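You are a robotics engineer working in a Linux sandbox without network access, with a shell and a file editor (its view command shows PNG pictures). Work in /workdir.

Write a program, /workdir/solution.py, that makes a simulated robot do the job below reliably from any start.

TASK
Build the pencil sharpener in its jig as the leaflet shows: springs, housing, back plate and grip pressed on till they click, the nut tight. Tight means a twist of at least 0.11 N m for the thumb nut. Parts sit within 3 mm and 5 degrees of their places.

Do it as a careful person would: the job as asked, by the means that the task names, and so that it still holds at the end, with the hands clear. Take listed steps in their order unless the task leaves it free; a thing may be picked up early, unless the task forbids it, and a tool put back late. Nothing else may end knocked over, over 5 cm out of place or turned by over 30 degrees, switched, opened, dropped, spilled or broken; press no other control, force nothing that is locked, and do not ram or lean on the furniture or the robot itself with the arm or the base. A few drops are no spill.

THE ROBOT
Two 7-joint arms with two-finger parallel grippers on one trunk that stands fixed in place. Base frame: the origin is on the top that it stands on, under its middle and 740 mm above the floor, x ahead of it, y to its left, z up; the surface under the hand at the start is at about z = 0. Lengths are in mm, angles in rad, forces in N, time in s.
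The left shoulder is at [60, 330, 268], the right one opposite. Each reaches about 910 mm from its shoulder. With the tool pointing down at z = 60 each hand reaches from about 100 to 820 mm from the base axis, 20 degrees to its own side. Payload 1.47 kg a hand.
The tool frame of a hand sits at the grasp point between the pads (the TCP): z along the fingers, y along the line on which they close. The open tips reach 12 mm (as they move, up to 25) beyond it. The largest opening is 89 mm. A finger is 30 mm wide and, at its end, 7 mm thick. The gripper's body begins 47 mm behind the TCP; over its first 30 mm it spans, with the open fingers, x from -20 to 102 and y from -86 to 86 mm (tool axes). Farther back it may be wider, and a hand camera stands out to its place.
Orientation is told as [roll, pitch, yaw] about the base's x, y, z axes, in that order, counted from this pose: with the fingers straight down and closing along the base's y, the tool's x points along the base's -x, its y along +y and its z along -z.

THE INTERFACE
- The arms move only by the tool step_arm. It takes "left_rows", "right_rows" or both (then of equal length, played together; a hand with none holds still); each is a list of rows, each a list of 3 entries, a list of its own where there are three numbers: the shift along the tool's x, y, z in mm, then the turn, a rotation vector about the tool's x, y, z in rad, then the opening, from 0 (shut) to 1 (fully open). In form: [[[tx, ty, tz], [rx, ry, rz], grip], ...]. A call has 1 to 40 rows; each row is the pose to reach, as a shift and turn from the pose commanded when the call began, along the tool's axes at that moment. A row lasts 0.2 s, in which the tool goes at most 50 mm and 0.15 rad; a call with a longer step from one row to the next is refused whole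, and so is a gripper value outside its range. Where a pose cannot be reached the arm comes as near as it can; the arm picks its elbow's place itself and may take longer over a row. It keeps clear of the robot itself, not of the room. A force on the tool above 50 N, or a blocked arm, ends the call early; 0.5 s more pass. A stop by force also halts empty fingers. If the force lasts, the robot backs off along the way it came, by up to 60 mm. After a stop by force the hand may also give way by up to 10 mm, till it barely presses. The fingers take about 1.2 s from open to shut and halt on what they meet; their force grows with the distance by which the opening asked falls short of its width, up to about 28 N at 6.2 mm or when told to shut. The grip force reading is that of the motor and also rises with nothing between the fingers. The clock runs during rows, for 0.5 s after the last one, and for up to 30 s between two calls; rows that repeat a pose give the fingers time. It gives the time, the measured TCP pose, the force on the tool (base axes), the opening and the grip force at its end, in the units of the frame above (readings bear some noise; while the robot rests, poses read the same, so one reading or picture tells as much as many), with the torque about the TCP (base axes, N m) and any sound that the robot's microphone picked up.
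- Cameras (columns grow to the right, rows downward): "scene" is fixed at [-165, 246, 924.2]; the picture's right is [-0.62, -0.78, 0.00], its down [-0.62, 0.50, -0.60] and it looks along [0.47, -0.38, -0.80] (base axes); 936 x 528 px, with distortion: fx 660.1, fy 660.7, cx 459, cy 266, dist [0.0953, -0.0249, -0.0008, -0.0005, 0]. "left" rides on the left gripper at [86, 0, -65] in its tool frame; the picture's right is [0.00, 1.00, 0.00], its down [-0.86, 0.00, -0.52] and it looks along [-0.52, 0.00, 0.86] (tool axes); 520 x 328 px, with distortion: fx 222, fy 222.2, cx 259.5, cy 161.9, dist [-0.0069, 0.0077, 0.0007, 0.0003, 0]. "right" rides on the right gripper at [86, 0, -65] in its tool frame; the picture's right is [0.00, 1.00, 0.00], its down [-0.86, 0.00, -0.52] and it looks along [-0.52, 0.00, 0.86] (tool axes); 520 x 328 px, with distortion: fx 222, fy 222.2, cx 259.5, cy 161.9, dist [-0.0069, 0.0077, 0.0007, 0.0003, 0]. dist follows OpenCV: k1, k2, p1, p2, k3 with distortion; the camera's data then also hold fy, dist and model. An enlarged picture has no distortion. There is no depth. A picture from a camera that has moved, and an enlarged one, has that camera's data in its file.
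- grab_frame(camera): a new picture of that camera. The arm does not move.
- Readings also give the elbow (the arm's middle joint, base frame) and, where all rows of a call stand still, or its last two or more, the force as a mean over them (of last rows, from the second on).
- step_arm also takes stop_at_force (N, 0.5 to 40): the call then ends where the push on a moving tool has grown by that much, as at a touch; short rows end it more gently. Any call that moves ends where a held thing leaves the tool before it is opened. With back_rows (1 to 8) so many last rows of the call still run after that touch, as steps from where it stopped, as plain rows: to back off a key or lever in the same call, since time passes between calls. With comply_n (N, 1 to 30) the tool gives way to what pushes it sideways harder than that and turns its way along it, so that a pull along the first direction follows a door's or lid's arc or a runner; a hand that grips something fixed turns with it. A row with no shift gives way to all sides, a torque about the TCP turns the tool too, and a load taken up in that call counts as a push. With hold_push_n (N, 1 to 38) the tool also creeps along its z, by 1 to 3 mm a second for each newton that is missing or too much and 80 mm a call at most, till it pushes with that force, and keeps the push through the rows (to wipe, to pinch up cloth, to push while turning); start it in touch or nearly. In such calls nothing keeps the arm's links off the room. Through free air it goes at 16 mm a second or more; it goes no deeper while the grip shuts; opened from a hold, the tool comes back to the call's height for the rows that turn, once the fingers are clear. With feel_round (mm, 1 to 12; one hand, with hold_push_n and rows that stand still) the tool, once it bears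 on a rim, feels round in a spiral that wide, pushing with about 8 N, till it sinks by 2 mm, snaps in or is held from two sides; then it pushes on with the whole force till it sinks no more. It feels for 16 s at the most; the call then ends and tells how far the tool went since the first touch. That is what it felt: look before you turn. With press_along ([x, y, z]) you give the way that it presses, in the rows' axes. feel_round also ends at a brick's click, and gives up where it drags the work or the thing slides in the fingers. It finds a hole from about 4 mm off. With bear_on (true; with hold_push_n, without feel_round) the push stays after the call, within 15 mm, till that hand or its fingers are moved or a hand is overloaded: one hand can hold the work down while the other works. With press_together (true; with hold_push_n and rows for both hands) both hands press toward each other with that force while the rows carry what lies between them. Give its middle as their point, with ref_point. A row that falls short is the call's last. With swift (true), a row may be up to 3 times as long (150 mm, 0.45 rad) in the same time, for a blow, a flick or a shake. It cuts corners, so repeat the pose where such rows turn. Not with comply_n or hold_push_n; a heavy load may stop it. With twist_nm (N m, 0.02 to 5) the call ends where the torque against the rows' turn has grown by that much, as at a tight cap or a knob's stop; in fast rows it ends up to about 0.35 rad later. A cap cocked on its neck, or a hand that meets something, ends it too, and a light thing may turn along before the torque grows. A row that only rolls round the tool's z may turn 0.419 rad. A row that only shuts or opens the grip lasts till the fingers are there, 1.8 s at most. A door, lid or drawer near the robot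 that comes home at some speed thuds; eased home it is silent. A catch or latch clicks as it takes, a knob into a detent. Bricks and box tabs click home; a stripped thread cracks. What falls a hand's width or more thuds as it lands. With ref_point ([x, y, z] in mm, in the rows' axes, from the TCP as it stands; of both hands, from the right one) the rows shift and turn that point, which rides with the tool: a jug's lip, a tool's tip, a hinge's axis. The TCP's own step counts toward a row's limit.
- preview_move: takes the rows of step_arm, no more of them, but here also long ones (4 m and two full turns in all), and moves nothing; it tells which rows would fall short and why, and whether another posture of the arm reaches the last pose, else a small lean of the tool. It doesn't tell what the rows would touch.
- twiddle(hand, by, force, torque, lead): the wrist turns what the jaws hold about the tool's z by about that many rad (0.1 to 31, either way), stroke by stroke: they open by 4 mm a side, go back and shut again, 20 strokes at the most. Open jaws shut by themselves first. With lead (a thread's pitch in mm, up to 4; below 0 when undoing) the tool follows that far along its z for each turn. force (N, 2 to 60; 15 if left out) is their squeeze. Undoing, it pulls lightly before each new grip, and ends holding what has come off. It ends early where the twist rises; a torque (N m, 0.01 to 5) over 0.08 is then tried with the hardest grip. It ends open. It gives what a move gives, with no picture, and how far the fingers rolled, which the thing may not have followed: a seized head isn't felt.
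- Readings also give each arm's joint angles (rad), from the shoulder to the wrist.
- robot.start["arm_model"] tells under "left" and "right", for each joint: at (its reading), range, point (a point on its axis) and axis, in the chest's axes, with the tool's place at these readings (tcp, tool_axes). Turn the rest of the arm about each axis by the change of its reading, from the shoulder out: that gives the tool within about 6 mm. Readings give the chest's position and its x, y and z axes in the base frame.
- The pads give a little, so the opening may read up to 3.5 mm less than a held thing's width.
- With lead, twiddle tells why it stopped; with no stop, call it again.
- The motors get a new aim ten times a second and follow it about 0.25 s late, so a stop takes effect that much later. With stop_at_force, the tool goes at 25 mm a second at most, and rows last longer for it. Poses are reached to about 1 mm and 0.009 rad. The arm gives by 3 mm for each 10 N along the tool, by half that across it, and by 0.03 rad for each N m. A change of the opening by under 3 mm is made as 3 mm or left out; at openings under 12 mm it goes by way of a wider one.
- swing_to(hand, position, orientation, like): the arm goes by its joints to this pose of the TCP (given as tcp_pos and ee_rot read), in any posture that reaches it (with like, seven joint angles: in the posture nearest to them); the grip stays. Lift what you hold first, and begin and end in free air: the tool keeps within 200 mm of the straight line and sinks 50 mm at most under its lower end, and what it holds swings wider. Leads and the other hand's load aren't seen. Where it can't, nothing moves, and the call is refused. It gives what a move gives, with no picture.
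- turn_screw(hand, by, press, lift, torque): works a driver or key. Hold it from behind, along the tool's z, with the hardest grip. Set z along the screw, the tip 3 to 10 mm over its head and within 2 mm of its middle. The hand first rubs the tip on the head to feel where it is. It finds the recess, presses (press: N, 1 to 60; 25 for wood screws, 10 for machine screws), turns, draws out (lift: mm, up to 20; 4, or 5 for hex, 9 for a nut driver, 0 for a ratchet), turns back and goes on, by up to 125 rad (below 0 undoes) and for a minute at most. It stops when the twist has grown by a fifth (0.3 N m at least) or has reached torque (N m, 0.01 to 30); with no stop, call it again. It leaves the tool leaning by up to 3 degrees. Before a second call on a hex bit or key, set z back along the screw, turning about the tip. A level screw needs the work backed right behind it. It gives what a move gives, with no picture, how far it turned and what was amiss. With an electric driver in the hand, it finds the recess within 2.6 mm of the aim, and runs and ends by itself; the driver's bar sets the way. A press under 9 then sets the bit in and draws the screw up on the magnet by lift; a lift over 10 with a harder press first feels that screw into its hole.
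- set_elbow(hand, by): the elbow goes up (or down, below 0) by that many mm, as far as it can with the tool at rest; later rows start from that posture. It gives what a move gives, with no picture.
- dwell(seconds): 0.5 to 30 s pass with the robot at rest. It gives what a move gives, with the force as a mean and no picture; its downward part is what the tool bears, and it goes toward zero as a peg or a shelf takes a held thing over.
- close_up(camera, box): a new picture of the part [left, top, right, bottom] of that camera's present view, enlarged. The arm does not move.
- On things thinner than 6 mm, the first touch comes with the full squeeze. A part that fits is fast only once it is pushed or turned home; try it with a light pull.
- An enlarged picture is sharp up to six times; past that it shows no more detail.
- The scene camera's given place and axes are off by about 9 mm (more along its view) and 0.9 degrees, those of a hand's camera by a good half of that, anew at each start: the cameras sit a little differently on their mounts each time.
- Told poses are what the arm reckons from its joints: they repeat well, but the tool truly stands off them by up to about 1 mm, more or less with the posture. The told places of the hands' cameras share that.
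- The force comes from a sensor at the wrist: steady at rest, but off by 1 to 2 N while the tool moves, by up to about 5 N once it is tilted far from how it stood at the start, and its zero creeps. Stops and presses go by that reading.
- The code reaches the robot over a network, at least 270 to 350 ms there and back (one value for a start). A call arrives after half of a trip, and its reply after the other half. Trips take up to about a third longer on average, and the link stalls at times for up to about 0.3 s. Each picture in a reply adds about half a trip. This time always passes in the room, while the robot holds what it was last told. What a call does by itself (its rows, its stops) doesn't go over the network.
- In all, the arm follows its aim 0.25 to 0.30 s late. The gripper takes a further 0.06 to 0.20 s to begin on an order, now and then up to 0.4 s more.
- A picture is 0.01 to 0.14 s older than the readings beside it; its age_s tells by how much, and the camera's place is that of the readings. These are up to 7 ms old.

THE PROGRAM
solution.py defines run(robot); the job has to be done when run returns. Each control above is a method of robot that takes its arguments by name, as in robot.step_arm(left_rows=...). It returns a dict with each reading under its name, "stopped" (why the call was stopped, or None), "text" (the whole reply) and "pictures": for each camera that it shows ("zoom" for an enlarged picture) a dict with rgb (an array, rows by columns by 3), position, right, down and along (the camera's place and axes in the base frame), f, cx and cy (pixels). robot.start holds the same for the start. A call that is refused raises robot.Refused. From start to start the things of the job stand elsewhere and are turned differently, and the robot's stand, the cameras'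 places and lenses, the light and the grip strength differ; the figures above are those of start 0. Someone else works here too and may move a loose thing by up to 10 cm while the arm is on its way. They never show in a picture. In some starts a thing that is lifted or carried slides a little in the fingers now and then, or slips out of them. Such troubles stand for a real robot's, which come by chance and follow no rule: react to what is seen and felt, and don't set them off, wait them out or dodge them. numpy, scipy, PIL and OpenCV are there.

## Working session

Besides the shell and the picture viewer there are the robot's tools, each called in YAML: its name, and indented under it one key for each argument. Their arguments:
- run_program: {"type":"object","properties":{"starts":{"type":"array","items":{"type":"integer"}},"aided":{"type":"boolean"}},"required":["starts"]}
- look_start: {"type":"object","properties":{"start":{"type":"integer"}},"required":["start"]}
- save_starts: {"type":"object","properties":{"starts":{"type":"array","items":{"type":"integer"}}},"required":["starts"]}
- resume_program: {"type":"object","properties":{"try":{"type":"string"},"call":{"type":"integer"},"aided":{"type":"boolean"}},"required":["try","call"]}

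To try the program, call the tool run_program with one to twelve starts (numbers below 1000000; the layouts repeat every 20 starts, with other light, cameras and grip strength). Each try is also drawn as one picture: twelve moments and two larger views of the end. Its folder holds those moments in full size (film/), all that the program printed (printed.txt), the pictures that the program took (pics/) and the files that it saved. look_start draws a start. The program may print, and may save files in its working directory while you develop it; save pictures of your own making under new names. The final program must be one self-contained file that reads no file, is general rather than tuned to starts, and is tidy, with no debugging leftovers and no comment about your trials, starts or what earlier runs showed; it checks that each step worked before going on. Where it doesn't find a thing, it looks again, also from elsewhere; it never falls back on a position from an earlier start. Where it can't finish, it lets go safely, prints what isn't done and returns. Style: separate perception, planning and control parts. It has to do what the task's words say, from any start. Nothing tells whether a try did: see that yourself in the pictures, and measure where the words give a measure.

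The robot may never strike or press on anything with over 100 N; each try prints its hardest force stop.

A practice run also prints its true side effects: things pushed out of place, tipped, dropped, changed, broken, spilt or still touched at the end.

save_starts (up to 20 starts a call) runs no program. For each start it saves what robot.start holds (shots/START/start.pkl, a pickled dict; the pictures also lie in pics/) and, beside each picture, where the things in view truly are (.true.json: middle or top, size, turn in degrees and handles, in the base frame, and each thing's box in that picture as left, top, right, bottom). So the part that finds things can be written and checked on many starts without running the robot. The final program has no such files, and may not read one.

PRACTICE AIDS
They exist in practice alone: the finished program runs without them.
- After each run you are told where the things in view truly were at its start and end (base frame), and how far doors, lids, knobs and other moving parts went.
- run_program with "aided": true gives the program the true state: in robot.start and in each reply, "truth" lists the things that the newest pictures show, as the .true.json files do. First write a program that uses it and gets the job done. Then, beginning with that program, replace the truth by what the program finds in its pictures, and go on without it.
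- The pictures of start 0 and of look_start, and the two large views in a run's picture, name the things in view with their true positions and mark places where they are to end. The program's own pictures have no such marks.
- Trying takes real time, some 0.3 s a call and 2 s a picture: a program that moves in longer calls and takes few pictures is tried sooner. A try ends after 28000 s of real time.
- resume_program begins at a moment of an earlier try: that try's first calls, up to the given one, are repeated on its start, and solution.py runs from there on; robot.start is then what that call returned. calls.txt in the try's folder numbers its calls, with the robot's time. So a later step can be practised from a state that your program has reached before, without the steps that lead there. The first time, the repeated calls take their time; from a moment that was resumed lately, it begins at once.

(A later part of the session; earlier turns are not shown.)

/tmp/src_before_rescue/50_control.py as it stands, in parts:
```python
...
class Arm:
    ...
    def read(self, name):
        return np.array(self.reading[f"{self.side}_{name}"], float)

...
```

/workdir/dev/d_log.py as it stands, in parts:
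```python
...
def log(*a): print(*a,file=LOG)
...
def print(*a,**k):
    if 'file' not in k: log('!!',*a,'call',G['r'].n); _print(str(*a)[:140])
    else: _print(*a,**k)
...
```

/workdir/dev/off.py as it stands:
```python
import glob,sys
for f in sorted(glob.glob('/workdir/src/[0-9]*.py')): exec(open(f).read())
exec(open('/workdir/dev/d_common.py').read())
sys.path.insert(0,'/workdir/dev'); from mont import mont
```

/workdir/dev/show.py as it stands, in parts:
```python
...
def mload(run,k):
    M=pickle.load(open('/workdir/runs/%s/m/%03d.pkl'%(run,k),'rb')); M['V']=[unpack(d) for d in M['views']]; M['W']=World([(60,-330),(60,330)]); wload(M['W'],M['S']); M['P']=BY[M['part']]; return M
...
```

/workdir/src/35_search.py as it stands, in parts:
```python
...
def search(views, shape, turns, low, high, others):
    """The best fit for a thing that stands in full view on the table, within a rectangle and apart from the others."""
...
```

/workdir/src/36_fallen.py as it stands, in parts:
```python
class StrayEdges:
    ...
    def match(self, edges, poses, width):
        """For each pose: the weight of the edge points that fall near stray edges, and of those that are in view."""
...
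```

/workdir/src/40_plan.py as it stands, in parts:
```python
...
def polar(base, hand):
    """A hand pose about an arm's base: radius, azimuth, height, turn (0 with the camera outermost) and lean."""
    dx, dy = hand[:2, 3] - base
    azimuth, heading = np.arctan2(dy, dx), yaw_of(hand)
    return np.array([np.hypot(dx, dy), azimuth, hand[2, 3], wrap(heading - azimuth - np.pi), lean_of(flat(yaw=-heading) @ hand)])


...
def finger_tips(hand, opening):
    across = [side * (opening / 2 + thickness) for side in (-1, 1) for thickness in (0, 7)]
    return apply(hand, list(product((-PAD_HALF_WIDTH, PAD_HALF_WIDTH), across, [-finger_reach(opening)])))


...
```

View /workdir/pics/o.png

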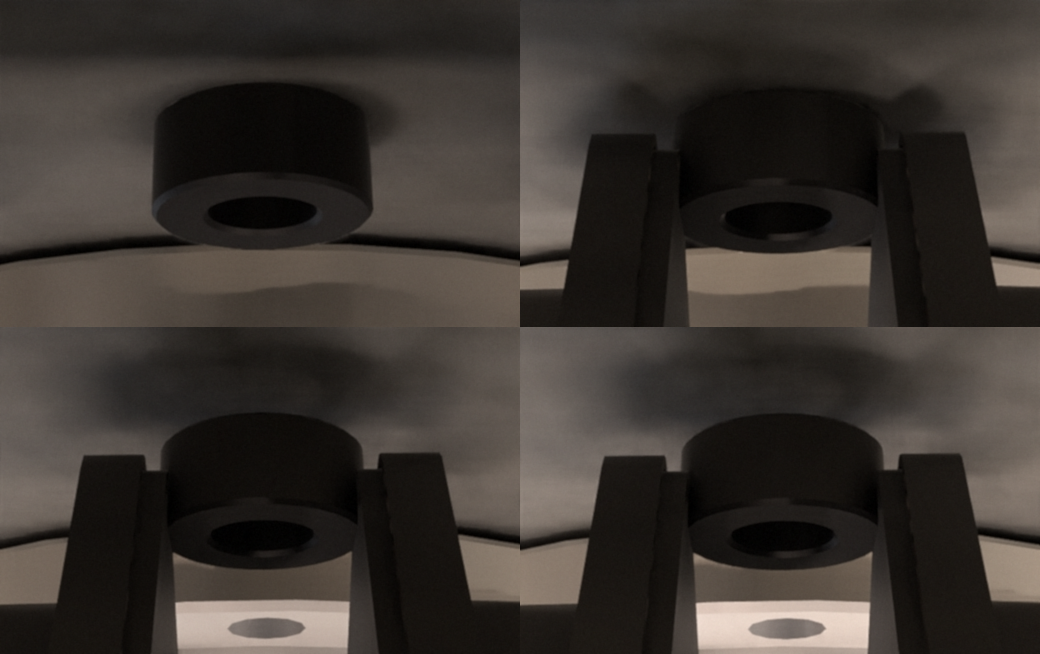

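```bash
cd /workdir; cat > /tmp/a.py <<'EOF'
import sys,re
exec(open('/workdir/dev/show.py').read().split("if __name__")[0])
for f in sorted(glob.glob('runs/04[2-5]_*/log.txt')):
    run=f.split('/')[1]; L=open(f).read().split('\n')
    for i,l in enumerate(L):
        m=re.search(r'approach right FETCH \[\s*(\S+)',l)
        if m and float(m[1])<125:
            ks=[(int(x.split()[0]),x.split()[1]) for x in L[i+1:i+7] if re.match(r'  \d\d\d ',x)]
            h=[k for k,n in ks if n=='locate_held']
            if not h: print(run,l[24:120],'->',[x[:70] for x in L[i+1:i+5] if x.startswith('!!')]); continue
            out=[]
            for k in (h[0]-1,h[0]):
                M=mload(run,k); v=M['V'][-1]; t=finger_tips(v.hand,v.opening); j=np.linalg.norm(t-(60,-330,58),axis=1).argmin()
                out.append('r%.1f z%.1f w%.0f sph%.1f tip(r%.1f z%.0f)'%(*polar(np.array([60,-330]),v.hand)[[0,2]],v.opening,np.linalg.norm(t[j]-(60,-330,58)),np.linalg.norm(t[j,:2]-(60,-330)),t[j,2]))
            print(run,M['part'],'az%.2f'%polar(np.array([60,-330]),v.hand)[1],l.split('] ')[1][:26],*out,[x[:40] for x in L[i+1:i+8] if x.startswith('!!')])
EOF
python /tmp/a.py | cut -c1-220
```

```text
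042_start12 collar az0.52 w18 aside12 c2.4 t125.3 r89.2 z30.1 w88 sph87.8 tip(r82.2 z27) r92.0 z31.1 w17 sph78.1 tip(r66.3 z17) ["!! Setback in 'fit the chuck': a move of"]
042_start14 crank az-0.31 w5 aside12 c1.6 t872.3 r108.5 z38.6 w17 sph94.0 tip(r85.7 z20) r108.4 z38.4 w5 sph93.9 tip(r85.7 z20) []
042_start7 ring gear az1.47 w42 aside12 c0.9 t583.6 r103.8 z28.8 w54 sph95.7 tip(r84.1 z12) r103.6 z28.8 w40 sph94.8 tip(r82.1 z11) []
042_start7 thumb nut az-1.38 w24 aside6 c5.0 t890.5 r81.8 z31.2 w89 sph81.7 tip(r76.1 z28) r82.1 z31.2 w22 sph70.3 tip(r57.1 z17) []
042_start7 [121.62  -0.63  79.97   0.     0.5 ] w17 aside12 c2.1 t1231.1 -> ["!! Setback in 'fit the grip': the grip isn't where it was. call 675"]
042_start8 thumb nut az-0.86 w24 aside13 c1.4 t816.5 r99.3 z31.3 w36 sph86.9 tip(r76.3 z16) r99.4 z31.3 w22 sph85.9 tip(r74.8 z16) []
042_start9 bush az0.74 w16 aside12 c2.4 t128.8 r87.7 z32.0 w89 sph85.9 tip(r80.9 z29) r90.9 z32.9 w16 sph76.2 tip(r65.2 z19) []
043_start16 bush az0.64 w16 aside1 lean0.5 c5.4 t1 r98.2 z32.3 w89 sph84.5 tip(r79.4 z29) r98.4 z32.4 w16 sph80.9 tip(r70.4 z18) []
043_start18 [117.3    1.26  67.73   0.     0.3 ] w16 aside12 lean0.3 c0.9 t676.3 -> ["!! Setback in 'fit the bush': the fingers met something beside the bus"]
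043_start18 bush az1.25 w16 aside12 lean0.3 c1.0 t r105.9 z30.3 w28 sph92.3 tip(r79.7 z11) r105.8 z30.3 w16 sph93.0 tip(r80.4 z11) []
044_start102 crank az-0.87 w18 aside12 lean0.3 c1.0 t r104.8 z31.0 w30 sph89.7 tip(r77.1 z12) r104.7 z31.0 w18 sph90.8 tip(r78.2 z12) []
044_start106 bush az0.98 w16 aside12 lean0.3 c1.0 t r108.6 z31.0 w28 sph94.2 tip(r82.3 z12) r108.5 z31.0 w16 sph95.0 tip(r83.0 z12) []
044_start112 collar az0.53 w18 aside7 lean0.5 c3.4 t1 r95.0 z30.4 w63 sph86.4 tip(r77.7 z20) r95.3 z30.6 w17 sph81.2 tip(r69.8 z16) []
044_start112 ring gear az-0.69 w42 aside12 lean0.3 c0.9 t r110.1 z29.0 w54 sph101.8 tip(r91.2 z13) r110.1 z29.1 w40 sph100.8 tip(r89.2 z11) []
044_start112 thumb nut az-1.44 w24 aside13 lean0.45 c1.4  r101.7 z30.5 w36 sph89.3 tip(r78.6 z16) r101.9 z30.8 w24 sph88.4 tip(r77.4 z15) []
045_start105 thumb nut az-0.74 w24 aside12 lean0.5 c2.1 t r95.0 z30.8 w69 sph87.4 tip(r79.8 z22) r95.0 z30.7 w24 sph81.4 tip(r70.0 z17) []
045_start110 [118.08  -0.33  60.69   0.05   0.3 ] w42 aside12 lean0.3 c0.9 t541.8 -> ["!! Setback in 'fit the ring gear': the ring gear isn't where it was. c"]
045_start116 bush az0.64 w16 aside1 lean0.5 c5.4 t1 r98.8 z32.4 w89 sph84.7 tip(r79.8 z30) r99.1 z32.5 w16 sph81.4 tip(r71.0 z18) []
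045_start118 [117.96   1.26  67.73   0.     0.3 ] w16 aside12 lean0.3 c0.9 t358.5 -> ["!! Setback in 'fit the bush': the fingers met something beside the bus"]
045_start118 bush az1.25 w16 aside12 lean0.3 c1.0 t r107.0 z31.2 w28 sph92.6 tip(r80.7 z12) r107.0 z31.5 w16 sph93.3 tip(r81.5 z13) []
045_start118 collar az0.01 w18 aside12 lean0.5 c2.1 t r92.8 z30.7 w63 sph84.3 tip(r75.6 z21) r94.4 z30.9 w17 sph80.4 tip(r68.9 z17) ["!! Setback in 'fit the collar': a move o"]
045_start119 crank az-0.18 w5 aside12 lean0.3 c1.6 t8 r105.1 z38.3 w17 sph91.2 tip(r82.5 z19) r105.1 z38.3 w5 sph91.1 tip(r82.5 z19) []
045_start119 thumb nut az-0.83 w24 aside12 lean0.3 c0.9 t r109.3 z29.5 w36 sph99.6 tip(r87.9 z11) r109.3 z29.5 w24 sph99.1 tip(r87.0 z10) []
045_start119 thumb nut az0.61 w24 aside4 lean0.36 c4.0 t r99.7 z29.9 w36 sph90.2 tip(r78.2 z13) r99.8 z30.0 w22 sph89.3 tip(r76.8 z12) []
045_start126 bush az0.99 w16 aside12 lean0.3 c1.0 t r109.1 z31.1 w28 sph94.6 tip(r82.8 z12) r109.1 z31.1 w16 sph95.4 tip(r83.6 z12) []
045_start126 crank az-1.55 w5 aside12 lean0.3 c1.6 t1 r113.3 z38.6 w17 sph98.6 tip(r90.7 z20) r113.4 z38.7 w5 sph98.4 tip(r90.8 z20) []
```

```bash
cd /workdir; awk '/== fit the thumb/,/== saved after fit the thumb/' runs/045_start119/log.txt | cut -c1-200 | head -36; echo; awk '/== fit the chuck/,/== saved after fit the chuck/' runs/045_start126/log.txt | cut -c1-200 | head -30
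```

```text
== fit the thumb nut call 551 t 874.1 real 1279 cpu 92 pics 159
   approach right FETCH [120.21  -0.79  66.89   0.     0.3 ] w24 aside12 lean0.3 c0.9 t889.1
  161 locate thumb nut 0.76 [-2.7 -3.2 -0.0|-0.000 -0.000 -0.000] True truth[-0.4  0.5  0.1] yaw -83.0 tilt 0
  162 locate thumb nut 0.78 [-0.3 0.1 -0.1|-0.000 -0.000 0.000] True truth[-0.1  0.3  0.2] yaw -83.0 tilt 0
  163 locate_held thumb nut 0.79 (firm 0.79 loose 0.80) [0.7 0.5 -0.3|0.002 0.007 -0.000]  truth[-0.6  0.7  0.3] yaw -83.0 tilt 0
  164 locate_held thumb nut 0.77 (firm 0.77 loose 0.78) [0.7 0.5 -0.3|0.002 0.008 -0.000]  truth[-0.1  0.8 -0.3] yaw -83.0 tilt 0
   grasp w 23.6 now 23.6 F[ 0.2 -0.5 -0.2]
  165 locate_held thumb nut 0.77 (firm 0.77 loose 0.78) [0.7 0.5 -0.3|0.002 0.008 -0.000]  truth[-0.1  0.8 -0.3] yaw -83.0 tilt 0
   # 573 step_arm touch  [270.7, -440.8, 29.3] t 913.6
   set_down [238.24  -0.48  64.3    0.48   0.31]
   approach right fit [241.23  -0.48  63.27   0.    -0.  ] w24 aside0.0 lean0.0 c0.0 t924.7
  166 locate thumb nut 0.77 [0.0 0.3 -0.0|-0.000 -0.000 0.000] True truth[-1.   0.1  0.1] yaw -38.0 tilt 0
  167 locate thumb nut 0.78 [-0.3 -0.1 -0.0|-0.000 -0.000 0.000] True truth[-0.7  0.2  0.2] yaw -38.0 tilt 0
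  168 locate_held thumb nut 0.78 (firm 0.78 loose 0.78) [0.3 0.3 -0.4|0.003 0.002 -0.004]  truth[-0.4  0.3  0.2] yaw -38.0 tilt 1
  169 locate_held thumb nut 0.73 (firm 0.73 loose 0.74) [0.3 0.3 -0.5|0.003 0.002 -0.004]  truth[-0.3  0.3  0.1] yaw -38.0 tilt 1
   grasp w 23.6 now 23.6 F[0.2 0.  0.1]
   # 590 step_arm stopped in row 11 (right hand): the held thing left the tool; the commanded pose is now the measured one  [307.0, -285.2, 133.5] t 940.1
!! Setback in 'fit the thumb nut': the part slipped out of the fingers. call 590
   seek thumb nut 0.04 [ 342.46 -167.57]
   seek_fallen 170 thumb nut 0.19 at [ 257.32 -187.99   21.95] tilt 1.15 views 6 truth[-120.3  -93.9  -17.6] yaw -27.0 tilt 0
   seek thumb nut 0.80 [ 138.94 -275.87]
   seek_fallen 171 thumb nut 0.83 at [ 135.43 -275.11   13.29] tilt 3.13 views 6 truth[ 1.5 -0.9  0.2] yaw -27.0 tilt 0
!! Setback in 'fit the thumb nut': there is no way to take the thumb nut. call 616
   seek thumb nut 0.00 [0. 0.]
   seek_fallen 172 thumb nut 0.87 at [ 137.65 -276.41    0.37] tilt 0.01 views 6 truth[-0.7  0.4  0.1] yaw -27.0 tilt 0
   # 640 preview right hand would fall short: row 6 (row 6: the arm would meet the robot's body; short by 26.0 mm and 0.0 rad; no clear posture reaches the last pose from here)
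   # 644 preview right hand would fall short: row 7 (row 7: the arm would meet the robot's body; short by 15.0 mm and 0.0 rad; no clear posture reaches the last pose from here; it does with the tool t
   # 648 preview right hand would fall short: row 6 (row 6: the arm would meet the robot's body; short by 32.0 mm and 0.0 rad; no clear posture reaches the last pose from here)
   approach right FETCH [114.64   0.61  67.47  -0.     0.37] w24 aside4 lean0.36 c4.0 t1047.3
  173 locate thumb nut 0.81 [-0.2 0.4 -0.0|-0.000 -0.000 -0.000] True truth[-0.2  0.4  0.2] yaw -27.0 tilt 0
  174 locate thumb nut 0.79 [-0.0 0.3 -0.1|-0.000 -0.000 0.000] True truth[0.1 0.3 0.3] yaw -27.0 tilt 0
  175 locate_held thumb nut 0.86 (firm 0.86 loose 0.86) [0.7 0.6 -0.2|-0.003 0.005 0.002]  truth[-0.9  0.   0.2] yaw -34.0 tilt 0
  176 locate_held thumb nut 0.81 (firm 0.81 loose 0.82) [0.7 0.6 -0.2|-0.003 0.005 0.002]  truth[-0.6  0.3 -0.7] yaw -34.0 tilt 0
   grasp w 22.3 now 22.3 F[ 0.3 -0.4 -0.2]
  177 locate_held thumb nut 0.81 (firm 0.81 loose 0.81) [0.7 0.6 -0.2|-0.003 0.006 0.002]  truth[-0.6  0.3 -0.7] yaw -34.0 tilt 0
   # 668 step_arm touch  [280.3, -221.9, 30.0] t 1073.0

== fit the chuck call 66 t 104.8 real 154 cpu 19 pics 25
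   approach right FETCH [285.88   1.35  95.98  -1.55  -0.  ] w5 aside0 lean0 c1.4 t113.9
  001 locate chuck 0.71 [3.0 -1.9 -0.2|0.000 0.000 -0.006] True truth[ 0.1  0.8 -0.2] yaw -101.0 tilt 0
  002 locate chuck 0.66 [0.5 0.2 -0.2|-0.000 0.000 0.000] True truth[-0.4  0.8  0. ] yaw -101.0 tilt 0
  003 locate_held chuck 0.70 (firm 0.70 loose 0.72) [-0.4 -0.3 -0.6|-0.001 -0.003 -0.001]  truth[-0.1 -0.1  0.1] yaw -101.0 tilt 0
!! Setback in 'fit the chuck': the part slipped out of the fingers. call 78
   # 79 step_arm stopped in row 1 (right hand): the held thing left the tool; the commanded pose is now the measured one  [124.5, -54.1, 101.1] t 124.6
!! Setback in 'fit the chuck': a move of the right arm ended early: stopped in row 1 (right hand): the held thing left the tool; the commanded pose is now the measured one. call 79
   seek chuck 0.68 [114.95 -66.63]
   seek_fallen 004 chuck 0.70 at [115.01 -66.6   -0.45] tilt 0.00 views 6 truth[0.8 0.2 0.5] yaw -108.0 tilt 0
   approach right FETCH [284.39   1.3   95.28  -0.56   0.  ] w5 aside0 lean0 c0.8 t171.6
  005 locate chuck 0.76 [0.2 0.1 -0.1|-0.000 -0.000 -0.001] True truth[0.6 0.2 0.6] yaw -108.0 tilt 0
  006 locate chuck 0.69 [0.4 0.3 0.0|-0.000 -0.000 -0.001] True truth[0.1 0.  0.6] yaw -108.0 tilt 0
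  007 locate_held chuck 0.64 (firm 0.64 loose 0.65) [-0.1 -0.3 -0.5|0.005 -0.004 -0.009]  truth[ 0.4 -0.1  0.5] yaw -107.0 tilt 0
  008 locate_held chuck 0.64 (firm 0.64 loose 0.65) [-0.2 -0.3 -0.5|0.003 -0.004 -0.002]  truth[ 0.6 -0.1  0.9] yaw -107.0 tilt 0
   grasp w 4.8 now 4.8 F[ 0.3 -0.1 -0.6]
  009 locate_held chuck 0.65 (firm 0.65 loose 0.65) [-0.2 -0.3 -0.5|0.002 -0.004 -0.003]  truth[ 0.6 -0.1  0.9] yaw -107.0 tilt 0
   # 112 step_arm touch  [181.9, -50.6, 44.3] t 193.3
   set_down [305.15   1.16  79.3   -0.42  -0.  ]
   approach right fit [286.98   1.25  94.53  -1.57  -0.  ] w46 aside0.0 lean0.0 c0.4 t206.2
  010 locate chuck 0.58 [0.8 0.3 -0.2|0.000 -0.000 0.005] True truth[-0.   0.7 -0.2] yaw -107.0 tilt 0
  011 locate chuck 0.68 [0.8 0.0 -0.3|-0.000 0.000 -0.002] True truth[-0.8  0.9  0.2] yaw -107.0 tilt 0
  012 locate_held chuck 0.67 (firm 0.67 loose 0.67) [-0.6 -0.5 -0.4|0.006 -0.005 -0.003]  truth[-0.7  0.8  0.3] yaw -107.0 tilt 0
  013 locate_held chuck 0.72 (firm 0.72 loose 0.72) [-0.4 -0.5 -0.5|0.007 -0.006 -0.000]  truth[-0.1  0.6  0.7] yaw -107.0 tilt 0
   grasp w 46.0 now 46.0 F[ 0.4 -0.3 -0.5]
  014 locate_held chuck 0.73 (firm 0.73 loose 0.73) [-0.3 -0.6 -0.6|0.007 -0.006 0.002]  truth[ 0.2 -0.1  0.6] yaw -90.0 tilt 0
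  015 locate_held chuck 0.72 (firm 0.72 loose 0.72) [-0.6 -0.5 -0.5|0.005 -0.005 -0.001]  truth[ 0.2 -0.2  0.6] yaw -90.0 tilt 0
  016 locate_jig jig 0.67 [0.6 -0.4 -0.3|-0.000 0.000 -0.002]  
   line_up 21 [-0.1 0.0 0.3|-0.002 0.005 0.003]
   # 140 step_arm touch  [233.5, -170.4, 36.1] t 237.2
```

```bash
cd /workdir; for r in runs/045_*; do echo $r; grep "truth \[(" $r/log.txt | tail -3 | cut -c1-220; grep twiddle $r/log.txt | grep -v "#" | tail -2 | cut -c1-130; done
```

```text
runs/045_start100
   truth [('spindle', [294.0, -116.0, 77.0], 117.0, 0), ('crank', [286.0, -99.0, 112.0], 114.0, 0), ('thumb nut', [295.0, -119.0, 114.0], 113.0, 0)] jig yaw 0.1
   truth [('spindle', [292.0, -121.0, 77.0], -178.0, 0), ('crank', [274.0, -121.0, 112.0], 180.0, 0), ('thumb nut', [295.0, -120.0, 114.0], 178.0, 0)] jig yaw 0.1
   truth [('spindle', [293.0, -120.0, 77.0], -178.0, 2), ('crank', [274.0, -120.0, 111.0], 180.0, 2), ('thumb nut', [295.0, -120.0, 115.0], 178.0, 2)] jig yaw -0.4
   twiddle ': 2.199\nstrokes: 2'
   twiddle ': 1.553\nstrokes: 3\nstopped: the twist at the wrist rose to the torque asked for'
runs/045_start104
   truth [('spindle', [294.0, -166.0, 77.0], 115.0, 1), ('crank', [286.0, -150.0, 112.0], 115.0, 1), ('thumb nut', [295.0, -169.0, 115.0], 68.0, 1)] jig yaw -0.0
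   truth [('spindle', [293.0, -171.0, 77.0], -179.0, 0), ('crank', [275.0, -172.0, 112.0], -179.0, 0), ('thumb nut', [296.0, -171.0, 114.0], 134.0, 0)] jig yaw -0.0
   truth [('spindle', [293.0, -171.0, 77.0], -180.0, 1), ('crank', [274.0, -171.0, 112.0], -180.0, 1), ('thumb nut', [296.0, -171.0, 115.0], 133.0, 1)] jig yaw 0.2
   twiddle ': 2.199\nstrokes: 2'
   twiddle ': 1.134\nstrokes: 2\nstopped: the twist at the wrist rose to the torque asked for'
runs/045_start105
   truth [('spindle', [294.0, -117.0, 77.0], 119.0, 0), ('crank', [286.0, -101.0, 112.0], 116.0, 0), ('thumb nut', [295.0, -120.0, 114.0], 133.0, 0)] jig yaw 0.0
   truth [('spindle', [292.0, -121.0, 77.0], -177.0, 0), ('crank', [274.0, -121.0, 112.0], -180.0, 0), ('thumb nut', [295.0, -121.0, 114.0], -163.0, 0)] jig yaw 0.0
   truth [('spindle', [293.0, -120.0, 77.0], -177.0, 1), ('crank', [274.0, -120.0, 112.0], 180.0, 1), ('thumb nut', [295.0, -120.0, 115.0], -164.0, 1)] jig yaw 0.0
   twiddle ': 2.199\nstrokes: 2'
   twiddle ': 0.925\nstrokes: 2\nstopped: the twist at the wrist rose to the torque asked for'
runs/045_start110
   truth [('spindle', [294.0, -117.0, 77.0], 114.0, 0), ('crank', [287.0, -101.0, 112.0], 113.0, 0), ('thumb nut', [295.0, -121.0, 114.0], 130.0, 0)] jig yaw -0.2
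   truth [('spindle', [293.0, -121.0, 77.0], -179.0, 0), ('crank', [275.0, -121.0, 112.0], 179.0, 0), ('thumb nut', [296.0, -121.0, 114.0], -163.0, 0)] jig yaw -0.2
   truth [('spindle', [293.0, -121.0, 77.0], -179.0, 2), ('crank', [274.0, -121.0, 112.0], 179.0, 2), ('thumb nut', [295.0, -121.0, 115.0], -163.0, 2)] jig yaw -0.7
   twiddle ': 2.199\nstrokes: 2'
   twiddle ': 1.553\nstrokes: 3\nstopped: the twist at the wrist rose to the torque asked for'
runs/045_start111
   truth [('spindle', [293.0, -117.0, 77.0], 114.0, 0), ('crank', [286.0, -101.0, 112.0], 115.0, 0), ('thumb nut', [295.0, -120.0, 114.0], 128.0, 0)] jig yaw 0.0
   truth [('spindle', [292.0, -121.0, 77.0], 178.0, 0), ('crank', [275.0, -120.0, 112.0], 180.0, 0), ('thumb nut', [296.0, -121.0, 114.0], -168.0, 0)] jig yaw 0.0
   truth [('spindle', [293.0, -120.0, 77.0], 179.0, 2), ('crank', [274.0, -121.0, 111.0], -179.0, 2), ('thumb nut', [295.0, -120.0, 115.0], -167.0, 2)] jig yaw 0.2
   twiddle ': 2.199\nstrokes: 2'
   twiddle ': 0.14\nstrokes: 2\nstopped: the twist at the wrist rose to the torque asked for'
runs/045_start115
   truth [('spindle', [294.0, -166.0, 77.0], 116.0, 0), ('crank', [285.0, -150.0, 112.0], 116.0, 0), ('thumb nut', [295.0, -169.0, 114.0], 146.0, 0)] jig yaw 0.1
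   truth [('spindle', [292.0, -171.0, 77.0], 180.0, 0), ('crank', [274.0, -171.0, 112.0], 180.0, 0), ('thumb nut', [295.0, -171.0, 114.0], -150.0, 0)] jig yaw 0.1
   truth [('spindle', [293.0, -170.0, 77.0], 180.0, 2), ('crank', [274.0, -170.0, 111.0], 180.0, 2), ('thumb nut', [295.0, -170.0, 115.0], -150.0, 2)] jig yaw 0.1
   twiddle ': 2.199\nstrokes: 2'
   twiddle ': 1.292\nstrokes: 2\nstopped: the twist at the wrist rose to the torque asked for'
runs/045_start116
   truth [('spindle', [243.0, -167.0, 77.0], 114.0, 0), ('crank', [236.0, -151.0, 112.0], 114.0, 0), ('thumb nut', [245.0, -170.0, 114.0], 121.0, 0)] jig yaw 0.3
   truth [('spindle', [242.0, -171.0, 77.0], 179.0, 0), ('crank', [224.0, -171.0, 112.0], 179.0, 0), ('thumb nut', [245.0, -171.0, 114.0], -173.0, 0)] jig yaw 0.3
   truth [('spindle', [243.0, -170.0, 77.0], -180.0, 2), ('crank', [224.0, -171.0, 112.0], -180.0, 2), ('thumb nut', [245.0, -170.0, 115.0], -172.0, 2)] jig yaw 0.2
   twiddle ': 2.199\nstrokes: 2'
   twiddle ': 0.297\nstrokes: 2\nstopped: the twist at the wrist rose to the torque asked for'
runs/045_start117
   truth [('spindle', [294.0, -116.0, 77.0], 117.0, 0), ('crank', [286.0, -100.0, 112.0], 115.0, 0), ('thumb nut', [295.0, -119.0, 114.0], 89.0, 0)] jig yaw 0.2
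   truth [('spindle', [292.0, -121.0, 77.0], -178.0, 0), ('crank', [274.0, -121.0, 112.0], 180.0, 0), ('thumb nut', [296.0, -121.0, 114.0], 154.0, 0)] jig yaw 0.2
   truth [('spindle', [293.0, -121.0, 77.0], -178.0, 2), ('crank', [274.0, -121.0, 111.0], 180.0, 2), ('thumb nut', [295.0, -121.0, 115.0], 154.0, 2)] jig yaw 0.1
   twiddle ': 2.199\nstrokes: 2'
   twiddle ': 0.035\nstrokes: 2\nstopped: the twist at the wrist rose to the torque asked for'
runs/045_start118
   truth [('spindle', [244.0, -166.0, 77.0], 115.0, 0), ('crank', [236.0, -151.0, 112.0], 115.0, 0), ('thumb nut', [245.0, -170.0, 114.0], 95.0, 0)] jig yaw -0.0
   truth [('spindle', [243.0, -170.0, 77.0], 179.0, 0), ('crank', [225.0, -171.0, 112.0], -180.0, 0), ('thumb nut', [246.0, -170.0, 114.0], 160.0, 0)] jig yaw -0.0
   truth [('spindle', [243.0, -170.0, 77.0], 179.0, 2), ('crank', [224.0, -170.0, 111.0], 180.0, 2), ('thumb nut', [245.0, -170.0, 115.0], 160.0, 2)] jig yaw -0.3
   twiddle ': 2.199\nstrokes: 2'
   twiddle ': 0.297\nstrokes: 2\nstopped: the twist at the wrist rose to the torque asked for'
runs/045_start119
   truth [('spindle', [294.0, -116.0, 77.0], 117.0, 0), ('crank', [286.0, -100.0, 112.0], 115.0, 0), ('thumb nut', [295.0, -119.0, 114.0], 177.0, 0)] jig yaw -0.2
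   truth [('spindle', [293.0, -120.0, 77.0], -179.0, 0), ('crank', [275.0, -120.0, 112.0], 180.0, 0), ('thumb nut', [297.0, -120.0, 114.0], -118.0, 0)] jig yaw -0.2
   truth [('spindle', [293.0, -120.0, 77.0], -179.0, 2), ('crank', [274.0, -120.0, 111.0], 179.0, 2), ('thumb nut', [295.0, -120.0, 115.0], -119.0, 2)] jig yaw -0.4
   twiddle ': 2.199\nstrokes: 2'
   twiddle ': 0.925\nstrokes: 2\nstopped: the twist at the wrist rose to the torque asked for'
runs/045_start123
runs/045_start126
   truth [('spindle', [244.0, -167.0, 77.0], 117.0, 0), ('crank', [236.0, -151.0, 112.0], 115.0, 0), ('thumb nut', [245.0, -170.0, 114.0], 133.0, 0)] jig yaw -0.0
   truth [('spindle', [243.0, -171.0, 77.0], -178.0, 1), ('crank', [225.0, -171.0, 112.0], -180.0, 1), ('thumb nut', [246.0, -170.0, 114.0], -162.0, 1)] jig yaw -0.0
   truth [('spindle', [243.0, -170.0, 77.0], -179.0, 2), ('crank', [224.0, -170.0, 111.0], 180.0, 2), ('thumb nut', [245.0, -170.0, 115.0], -163.0, 2)] jig yaw 0.2
   twiddle ': 2.199\nstrokes: 2'
   twiddle ': 1.868\nstrokes: 3\nstopped: the twist at the wrist rose to the torque asked for'
```

```bash
cd /workdir; ls runs | tr '\n' ' ' | cut -c1-1500; echo; for f in runs/04[245]_*/log.txt; do awk -v R=${f:5:12} '/approach/{a=$3" "$0; sub(/.*\] /,"",a); k=$3} /slipped out|has slid/{print R, $0, "|", k, a; p=1} p&&/seek_fallen/{print "      ", $0; p=0}' $f; done | sed "s/!! Setback in //; s/the part slipped out of the fingers/OUT/" | cut -c1-190
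```

```text
002_start0 003_start8 004_start0 005_start10 006_start8 007_start8 008_start8 009_start8 010_start8 011_start8 012_start10 013_start8 014_start8 015_start0 015_start1 015_start2 015_start3 015_start4 015_start5 015_start6 015_start7 015_start8 015_start9 016_start0 017_start0 018_start0 019_start0 020_start0 021_start0 022_start0 023_start0 024_start0 025_start0 026_start0 027_start0 028_start0 029_start0 030_start0 030_start12 030_start3 031_start1 031_start13 031_start15 031_start17 031_start18 031_start19 031_start2 031_start3 031_start5 031_start6 031_start7 031_start9 032_start1 032_start12 032_start6 033_start12 034_start12 035_start12 036_start12 037_start12 038_start0 038_start13 038_start14 039_start14 039_start5 039_start9 040_start0 041_start7 042_start12 042_start14 042_start3 042_start7 042_start8 042_start9 043_start0 043_start10 043_start11 043_start16 043_start18 043_start4 044_start101 044_start102 044_start103 044_start106 044_start112 044_start113 045_start100 045_start104 045_start105 045_start110 045_start111 045_start115 045_start116 045_start117 045_start118 045_start119 045_start123 045_start126 

042_start14/ 'fit the back plate': the back plate has slid in the fingers. call 425 | fit w58 aside0.0 c0.1 t636.4
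042_start14/ 'fit the back plate': the back plate has slid in the fingers. call 458 | fit w58 aside0.0 c0.3 t687.6
042_start9/l 'fit the bush': OUT. call 276 | fit w16 aside12.7 c0.3 t435.2
042_start9/l 'fit the housing': the housing has slid in the fingers. call 492 | fit w58 aside0.0 c0.4 t755.7
044_start101 'fit the thumb nut': OUT. call 578 | FETCH w24 aside8 lean0.15 c0.4 t921.2
          seek_fallen 169 thumb nut 0.81 at [ 181.73 -416.26   -0.15] tilt 0.02 views 6 truth[0.4 0.2 0.7] yaw -115.0 tilt 0
044_start101 'fit the thumb nut': OUT. call 629 | fit w24 aside0.0 lean0.0 c0.0 t1010.2
          seek_fallen 178 thumb nut 0.73 at [ 250.   -476.68   12.05] tilt 3.13 views 6 truth[-0.  -0.4  1.5] yaw 25.0 tilt 180
044_start101 'fit the thumb nut': the thumb nut has slid in the fingers. call 712 | fit w24 aside0.0 lean0.0 c0.0 t1153.0
044_start102 'fit the crank': the crank has slid in the fingers. call 619 | fit w18 aside0.0 lean0.0 c0.5 t973.3
045_start105 'fit the chuck': OUT. call 69 | fit w46 aside0.0 lean0.0 c0.9 t105.2
          seek_fallen 005 chuck 0.71 at [151.95 -28.57  -0.31] tilt 0.00 views 6 truth[ 0.6 -0.1  0.3] yaw -86.0 tilt 0
045_start105 'fit the bush': OUT. call 246 | fit w16 aside12.7 lean0.0 c0.0 t392.3
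          seek_fallen 055 bush 0.81 at [235.75 -46.45   0.4 ] tilt 0.00 views 6 truth[ 0.2 -0.6 -0.3] yaw -106.0 tilt 0
045_start116 'fit the housing': the housing has slid in the fingers. call 549 | fit w58 aside0.0 lean0.0 c0.4 t803.2
045_start116 'fit the crank': OUT. call 738 | fit w18 aside0.0 lean0.0 c0.6 t1110.4
          seek_fallen 183 crank 0.82 at [ 201.45 -551.15   -0.17] tilt 0.04 views 6 truth[ 0.1 -0.2 -0.1] yaw 34.0 tilt 0
045_start117 'fit the housing': the housing has slid in the fingers. call 393 | fit w58 aside0.0 lean0.0 c1.3 t619.1
045_start117 'fit the thumb nut': the thumb nut has slid in the fingers. call 610 | fit w24 aside0.0 lean0.0 c0.0 t990.8
045_start119 'fit the thumb nut': OUT. call 590 | fit w24 aside0.0 lean0.0 c0.0 t924.7
          seek_fallen 170 thumb nut 0.19 at [ 257.32 -187.99   21.95] tilt 1.15 views 6 truth[-120.3  -93.9  -17.6] yaw -27.0 tilt 0
045_start123 'fit the chuck': OUT. call 84 | fit w46 aside0.0 lean0.0 c0.6 t129.5
          seek_fallen 005 chuck 0.72 at [267.52 132.72  18.41] tilt 0.27 views 6 truth[-0.6  0.3 -0.6] yaw -141.0 tilt 15
045_start123 'fit the ring gear': OUT. call 498 | FETCH w56 aside12 lean0.3 c4.3 t820.1
          seek_fallen 112 ring gear 0.78 at [ 77.2  149.66   0.4 ] tilt 0.00 views 6 truth[ 0.8 -0.7 -0.4] yaw -157.0 tilt 0
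045_start126 'fit the chuck': OUT. call 78 | FETCH w5 aside0 lean0 c1.4 t113.9
          seek_fallen 004 chuck 0.70 at [115.01 -66.6   -0.45] tilt 0.00 views 6 truth[0.8 0.2 0.5] yaw -108.0 tilt 0
```

```bash
cd /workdir; cat src/36_fallen.py; cat dev/e4.py; sed -n 1,127p src/00_head.py
```

```text
class StrayEdges:
    """The edges in a view that no known body explains: for eight directions, how far each pixel is from the nearest one."""

    def __init__(self, view, known, ignored):
        gx, gy, light = view.slopes(1.0)
        doubled = (gx * gx - gy * gy).sum(2) + 2j * (gx * gy).sum(2)
        edges = (np.abs(doubled) > (0.025 * light) ** 2) & (view.free_of(ignored) > 0)
        traces = [EdgeTrace(view, shape, pose, known, 0) for shape, pose in known]
        pixels = np.vstack([trace.pixels for trace in traces]).round().astype(int)
        normals = np.vstack([trace.normals for trace in traces]) @ (1, 1j)
        self.view, self.gaps = view, np.zeros((8, *edges.shape), np.float32)
        for gaps, turn in zip(self.gaps, np.exp(-0.25j * np.pi * np.arange(8))):
            explained = np.zeros(edges.shape, np.uint8)
            explained[tuple(pixels[np.abs(np.angle(normals ** 2 * turn)) < 1.4].T[::-1])] = 1
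            stray = edges & (np.abs(np.angle(doubled * turn)) < 0.6) & (cv2.dilate(explained, np.ones((9, 9))) == 0)
            gaps[:] = cv2.distanceTransform(np.uint8(~stray), cv2.DIST_L2, 3)
        self.pixels = np.argwhere(self.gaps.min(0) == 0)[:, ::-1]

    def match(self, edges, poses, width):
        """For each pose: the weight of the edge points that fall near stray edges, and of those that are in view."""
        points, tangents, _, radius, weights = (column.astype(np.float32) for column in edges)
        near = self.view.contains(self.view.project(apply_all(poses, points.mean(0))), -40)
        local = (inverse(self.view.pose) @ poses[near]).astype(np.float32).transpose(0, 2, 1)
        places = points @ local[:, :3, :3] + local[:, 3:, :3]
        normals = unit(np.cross(tangents @ local[:, :3, :3], places))
        places += radius[:, None] * normals
        scale = self.view.focal / np.maximum(places[..., 2:], 1.0)
        column, row = (self.view.centre + scale * places[..., :2]).clip(0, self.view.size - 1).round().astype(int).T
        direction = np.round(np.arctan2(normals[..., 1], normals[..., 0]) * 8 / np.pi).astype(int).T % 8
        sums = np.zeros((2, len(poses)))
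        sums[:, near] = weights @ np.exp(-self.gaps[direction, row, column] / (width * scale.T[0])), weights @ self.view.clear[row, column]
        return sums

    def scatter(self, part, levels, random, count):
        """Random poses in which a part rests at one of these levels, aslant if above the table, and touches a stray edge."""
        level = random.choice(levels, count)
        rolls = np.linspace(0, 2 * np.pi, 12, endpoint=False)
        stances = [part.shape.on_table(leaning(tilt) @ flat(yaw=roll)) for tilt in part.tilts for roll in rolls]
        poses = (from_vector(np.outer(level > 3, (0, 0, 0, 1, 1, 0)) * random.normal(0, 0.25, (count, 6)))
                 @ from_vector(np.outer(random.uniform(-np.pi, np.pi, count), (0, 0, 0, 0, 0, 1))) @ random.choice(stances, count))
        poses[:, 2, 3] += level
        touching = apply_all(poses, random.choice(part.shape.edges[0], count))
        poses[:, :3, 3] += self.view.onto_plane(random.choice(self.pixels, count), touching[:, 2:]) - touching
        return poses


def fallen_guesses(strays, part, levels):
    """Rough poses for a part that may lie in any way: many random ones climb towards the stray edges, and the best are kept."""
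    shape, random, free = part.shape, np.random.default_rng(0), float(max(levels) > 3)
    usable = np.flatnonzero((shape.edges[3] < 1) | ~shape.edges[2].any(1))
    edges = [column[usable[np.linspace(0, len(usable) - 1, 90).astype(int)]] for column in shape.edges]
    size, total = np.ptp(shape.corners, axis=0).max(), sum(len(stray.pixels) for stray in strays)

    def scores(poses, width):
        near, seen = np.sum([stray.match(edges, poses, width) for stray in strays], 0)
        return near / np.maximum(seen, (1 + free) * edges[4].sum())

    widths = np.geomspace(1 + size / 25, 0.6, 16)
    seeds = [stray.scatter(part, levels, random, 1 + 10000 * len(stray.pixels) // total) for stray in strays * 6]
    poses = np.vstack(seeds)[np.argsort(-np.concatenate([scores(batch, widths[0]) for batch in seeds]))[:400]]
    for width in widths:
        tries = np.repeat(poses, 16, 0)
        steps = from_vector(random.normal(0, width, (len(tries), 6)) * (1, 1, free, 2 * free / size, 2 * free / size, 2 / size))
        steps[::16] = np.eye(4)
        centres = apply_all(tries, shape.middle)
        steps[:, :3, 3] += centres - apply_all(steps[:, :3, :3] @ np.eye(3, 4), centres)
        tries = steps @ tries
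        tries[:, 2, 3] -= (tries[:, 2, :3] @ shape.corners.T + tries[:, 2, 3:]).min(1).clip(None, 0)
        rating = scores(tries, width).reshape(-1, 16)
        poses = tries[16 * np.arange(len(poses)) + rating.argmax(1)][np.argsort(-rating.max(1))]
    guesses = []
    for pose in poses:
        if all(np.abs(apply(pose - other, [(0, 0, 0), (0, 0, size)])).max() > size / 3 for other in guesses):
            guesses.append(pose)
    return guesses[:10]


def search_fallen(views, part, levels, known, ignored):
    """The best fit for a part that may lie in any way at one of these levels over the table, among the known bodies.

    Above the table a fit is freer to match anything, and counts a little less.
    """
    shape, slack = part.shape, 2.0 if max(levels) > 3 else 0.3
    strays = [stray for stray in (StrayEdges(view, known, ignored) for view in views) if len(stray.pixels)]

    def fitted(pose):
        fit = examine(views, shape, pose, part.turns, known, slack)
        share = share_in_view(views, shape, fit.pose, known) * (shape.heights(fit.pose).min() > -1.5)
        return replace(fit, score=fit.score * min(1.0, 1.6 * share) * (1 - 0.04 * slack))

    best = best_of(map(fitted, fallen_guesses(strays, part, levels) if strays else []))
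    return best_of([best, *map(fitted, look_alikes(shape, best.pose, part.turns))])



# experiment: let parts fall during their carry, and see whether they are recovered
def hook(job):
    r=G['r']; rnd=np.random.default_rng(int(abs(sum(r.start['right_tcp_pos'])*10))+SEED); f0=job.fit; done=set()
    plan={p:(rnd.choice(list(RMODES)) if p.turns==ROUND else rnd.choice(list(FMODES)) if p is not SPINDLE else '-') for p in STEPS}
    log('PLAN',{p.name:str(m) for p,m in plan.items() if m!='-'})
    def fit():
        load=job.load; arm=job.arm; part=load.pick.part; W=job.world; mode=plan[part]
        if part in done or mode=='-': return f0()
        done.add(part); height,base=part.halts[0]; target=W.target(part,base,height)
        hover=load.hand_for(shifted(target,dz=max(height+10,W.top+18-target[2,3])))
        if mode=='A':
            job.travel_to_any(arm,(shifted(h,dz=50) for h in job.planner.spots(load)))
            for lean in(-1.0,0.7):
                g=arm.aim@leaning(lean); g=shifted(g,dz=12-min(part.shape.heights(g@load.held).min(),finger_tips(g,20)[:,2].min()))
                if job.planner.obstacles(arm,5.).room(hand_boxes(arm.opening+12),[g])>0 and arm.can_follow([g]): arm.go([g]); break
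            arm.open_to(arm.opening+12)
        elif mode=='B':
            go0=arm.go
            def go(poses,**k):
                if len(poses)<4 or 'stop_at_force' in k: return go0(poses,**k)
                path=steps_along([arm.aim,*poses],24,.14); far=[i for i,p in enumerate(path) if distance_across(p@load.held,W.frame@flat(-21))>120 and i<38] or [0]
                n=rnd.choice(far); path=path[:n+3]; rows=arm.rows(path); g=(arm.opening+12)/FULL_OPENING
                for q in rows[arm.side+'_rows'][n:]: q[2]=g
                arm.call('step_arm',**rows); arm.aim=arm.pose; arm.grip=g; arm.load_width=None; log('DROP B',part.name,load.pose[:3,3]); raise Setback('dropped on purpose')
            arm.go=go
            try: job.travel(arm,hover)
            finally: del arm.go
            return f0()
        else:
            job.travel(arm,hover)
            if mode=='D': job.line_up(height,base)
            arm.open_to(arm.opening+12)
        log('DROP',mode,part.name,load.pose[:3,3]); raise Setback('dropped on purpose')
    job.fit=fit
"""Builds the pencil sharpener in its jig, step by step as the leaflet shows.

Sections: geometry, part models, perception, planning, control, the job.
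Lengths are in mm, angles in rad, forces in N.  Poses are 4x4 matrices.
A hand's frame has its origin at the TCP, z towards the wrist and x away from the camera.
The jig's frame has its origin under the spindle, on the table, and x towards the chuck's tabs.
"""
from contextlib import suppress
from copy import copy
from dataclasses import dataclass, field, replace
from functools import cached_property, partial
from itertools import islice, product

import cv2
import numpy as np
from scipy.spatial import Delaunay, cKDTree
from scipy.spatial.transform import Rotation

# =============================================================================
# Geometry
# =============================================================================

def rigid(rotation=np.eye(3), position=(0, 0, 0)):
    pose = np.eye(4)
    pose[:3, :3], pose[:3, 3] = rotation, position
    return pose


def flat(x=0.0, y=0.0, z=0.0, yaw=0.0):
    """Pose of an upright thing."""
    c, s = np.cos(yaw), np.sin(yaw)
    return rigid([[c, -s, 0], [s, c, 0], [0, 0, 1]], (x, y, z))


def leaning(lean):
    """A turn about y that tips z towards -x."""
    return from_vector([0, 0, 0, 0, -lean, 0])


def inverse(pose):
    return rigid(pose[:3, :3].T, -pose[:3, :3].T @ pose[:3, 3])


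def apply(pose, points):
    return np.asarray(points, float) @ pose[:3, :3].T + pose[:3, 3]


def apply_all(poses, points):
    """One point, or one for each, moved by each of many poses."""
    return (poses[:, :3, :3] @ np.asarray(points)[..., None])[..., 0] + poses[:, :3, 3]


def from_vector(vector):
    """Pose from a shift and a rotation vector, or many poses from as many rows."""
    vector = np.array(vector, float)
    pose = np.zeros((*vector.shape[:-1], 4, 4))
    pose[..., :3, :3], pose[..., :3, 3], pose[..., 3, 3] = Rotation.from_rotvec(vector[..., 3:]).as_matrix(), vector[..., :3], 1
    return pose


def to_vector(pose):
    return np.r_[pose[:3, 3], Rotation.from_matrix(pose[:3, :3]).as_rotvec()]


def shifted(pose, dx=0.0, dy=0.0, dz=0.0):
    return flat(dx, dy, dz) @ pose


def yaw_of(pose):
    return float(np.arctan2(-pose[0, 1], pose[1, 1]))


def upright(pose):
    return flat(*pose[:3, 3], yaw_of(pose))


def between(a, b, share):
    return a @ from_vector(share * to_vector(inverse(a) @ b))


def steps_along(poses, shift, turn):
    """The poses after the first, with others put between them so that no step is longer than this shift and turn."""
    path = []
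    for start, goal in zip(poses, poses[1:]):
        step = to_vector(inverse(start) @ goal)
        n = int(max(1, np.ceil(np.linalg.norm(step[:3]) / shift), np.ceil(np.linalg.norm(step[3:]) / turn)))
        path += [between(start, goal, (i + 1) / n) for i in range(n)]
    return path


def distance(a, b):
    return float(np.linalg.norm(a[:3, 3] - b[:3, 3]))


def distance_across(a, b):
    return float(np.linalg.norm(a[:2, 3] - b[:2, 3]))


def grid(low, high, step):
    x, y = np.meshgrid(np.arange(low[0] + step / 2, high[0], step), np.arange(low[1] + step / 2, high[1], step))
    return np.c_[x.ravel(), y.ravel()]


def at_height(xy, z):
    return np.c_[xy, np.full(len(xy), z)]


def tilt_of(pose):
    return float(np.arccos(np.clip(pose[2, 2], -1, 1)))


def lean_of(pose):
    return float(np.arctan2(-pose[0, 2], pose[2, 2]))


def wrap(angle, period=2 * np.pi):
    return (angle + period / 2) % period - period / 2


def unit(vectors):
    return vectors / np.maximum(np.linalg.norm(vectors, axis=-1, keepdims=True), 1e-9)


def cross2(a, b):
    return a[..., 0] * b[..., 1] - a[..., 1] * b[..., 0]
```

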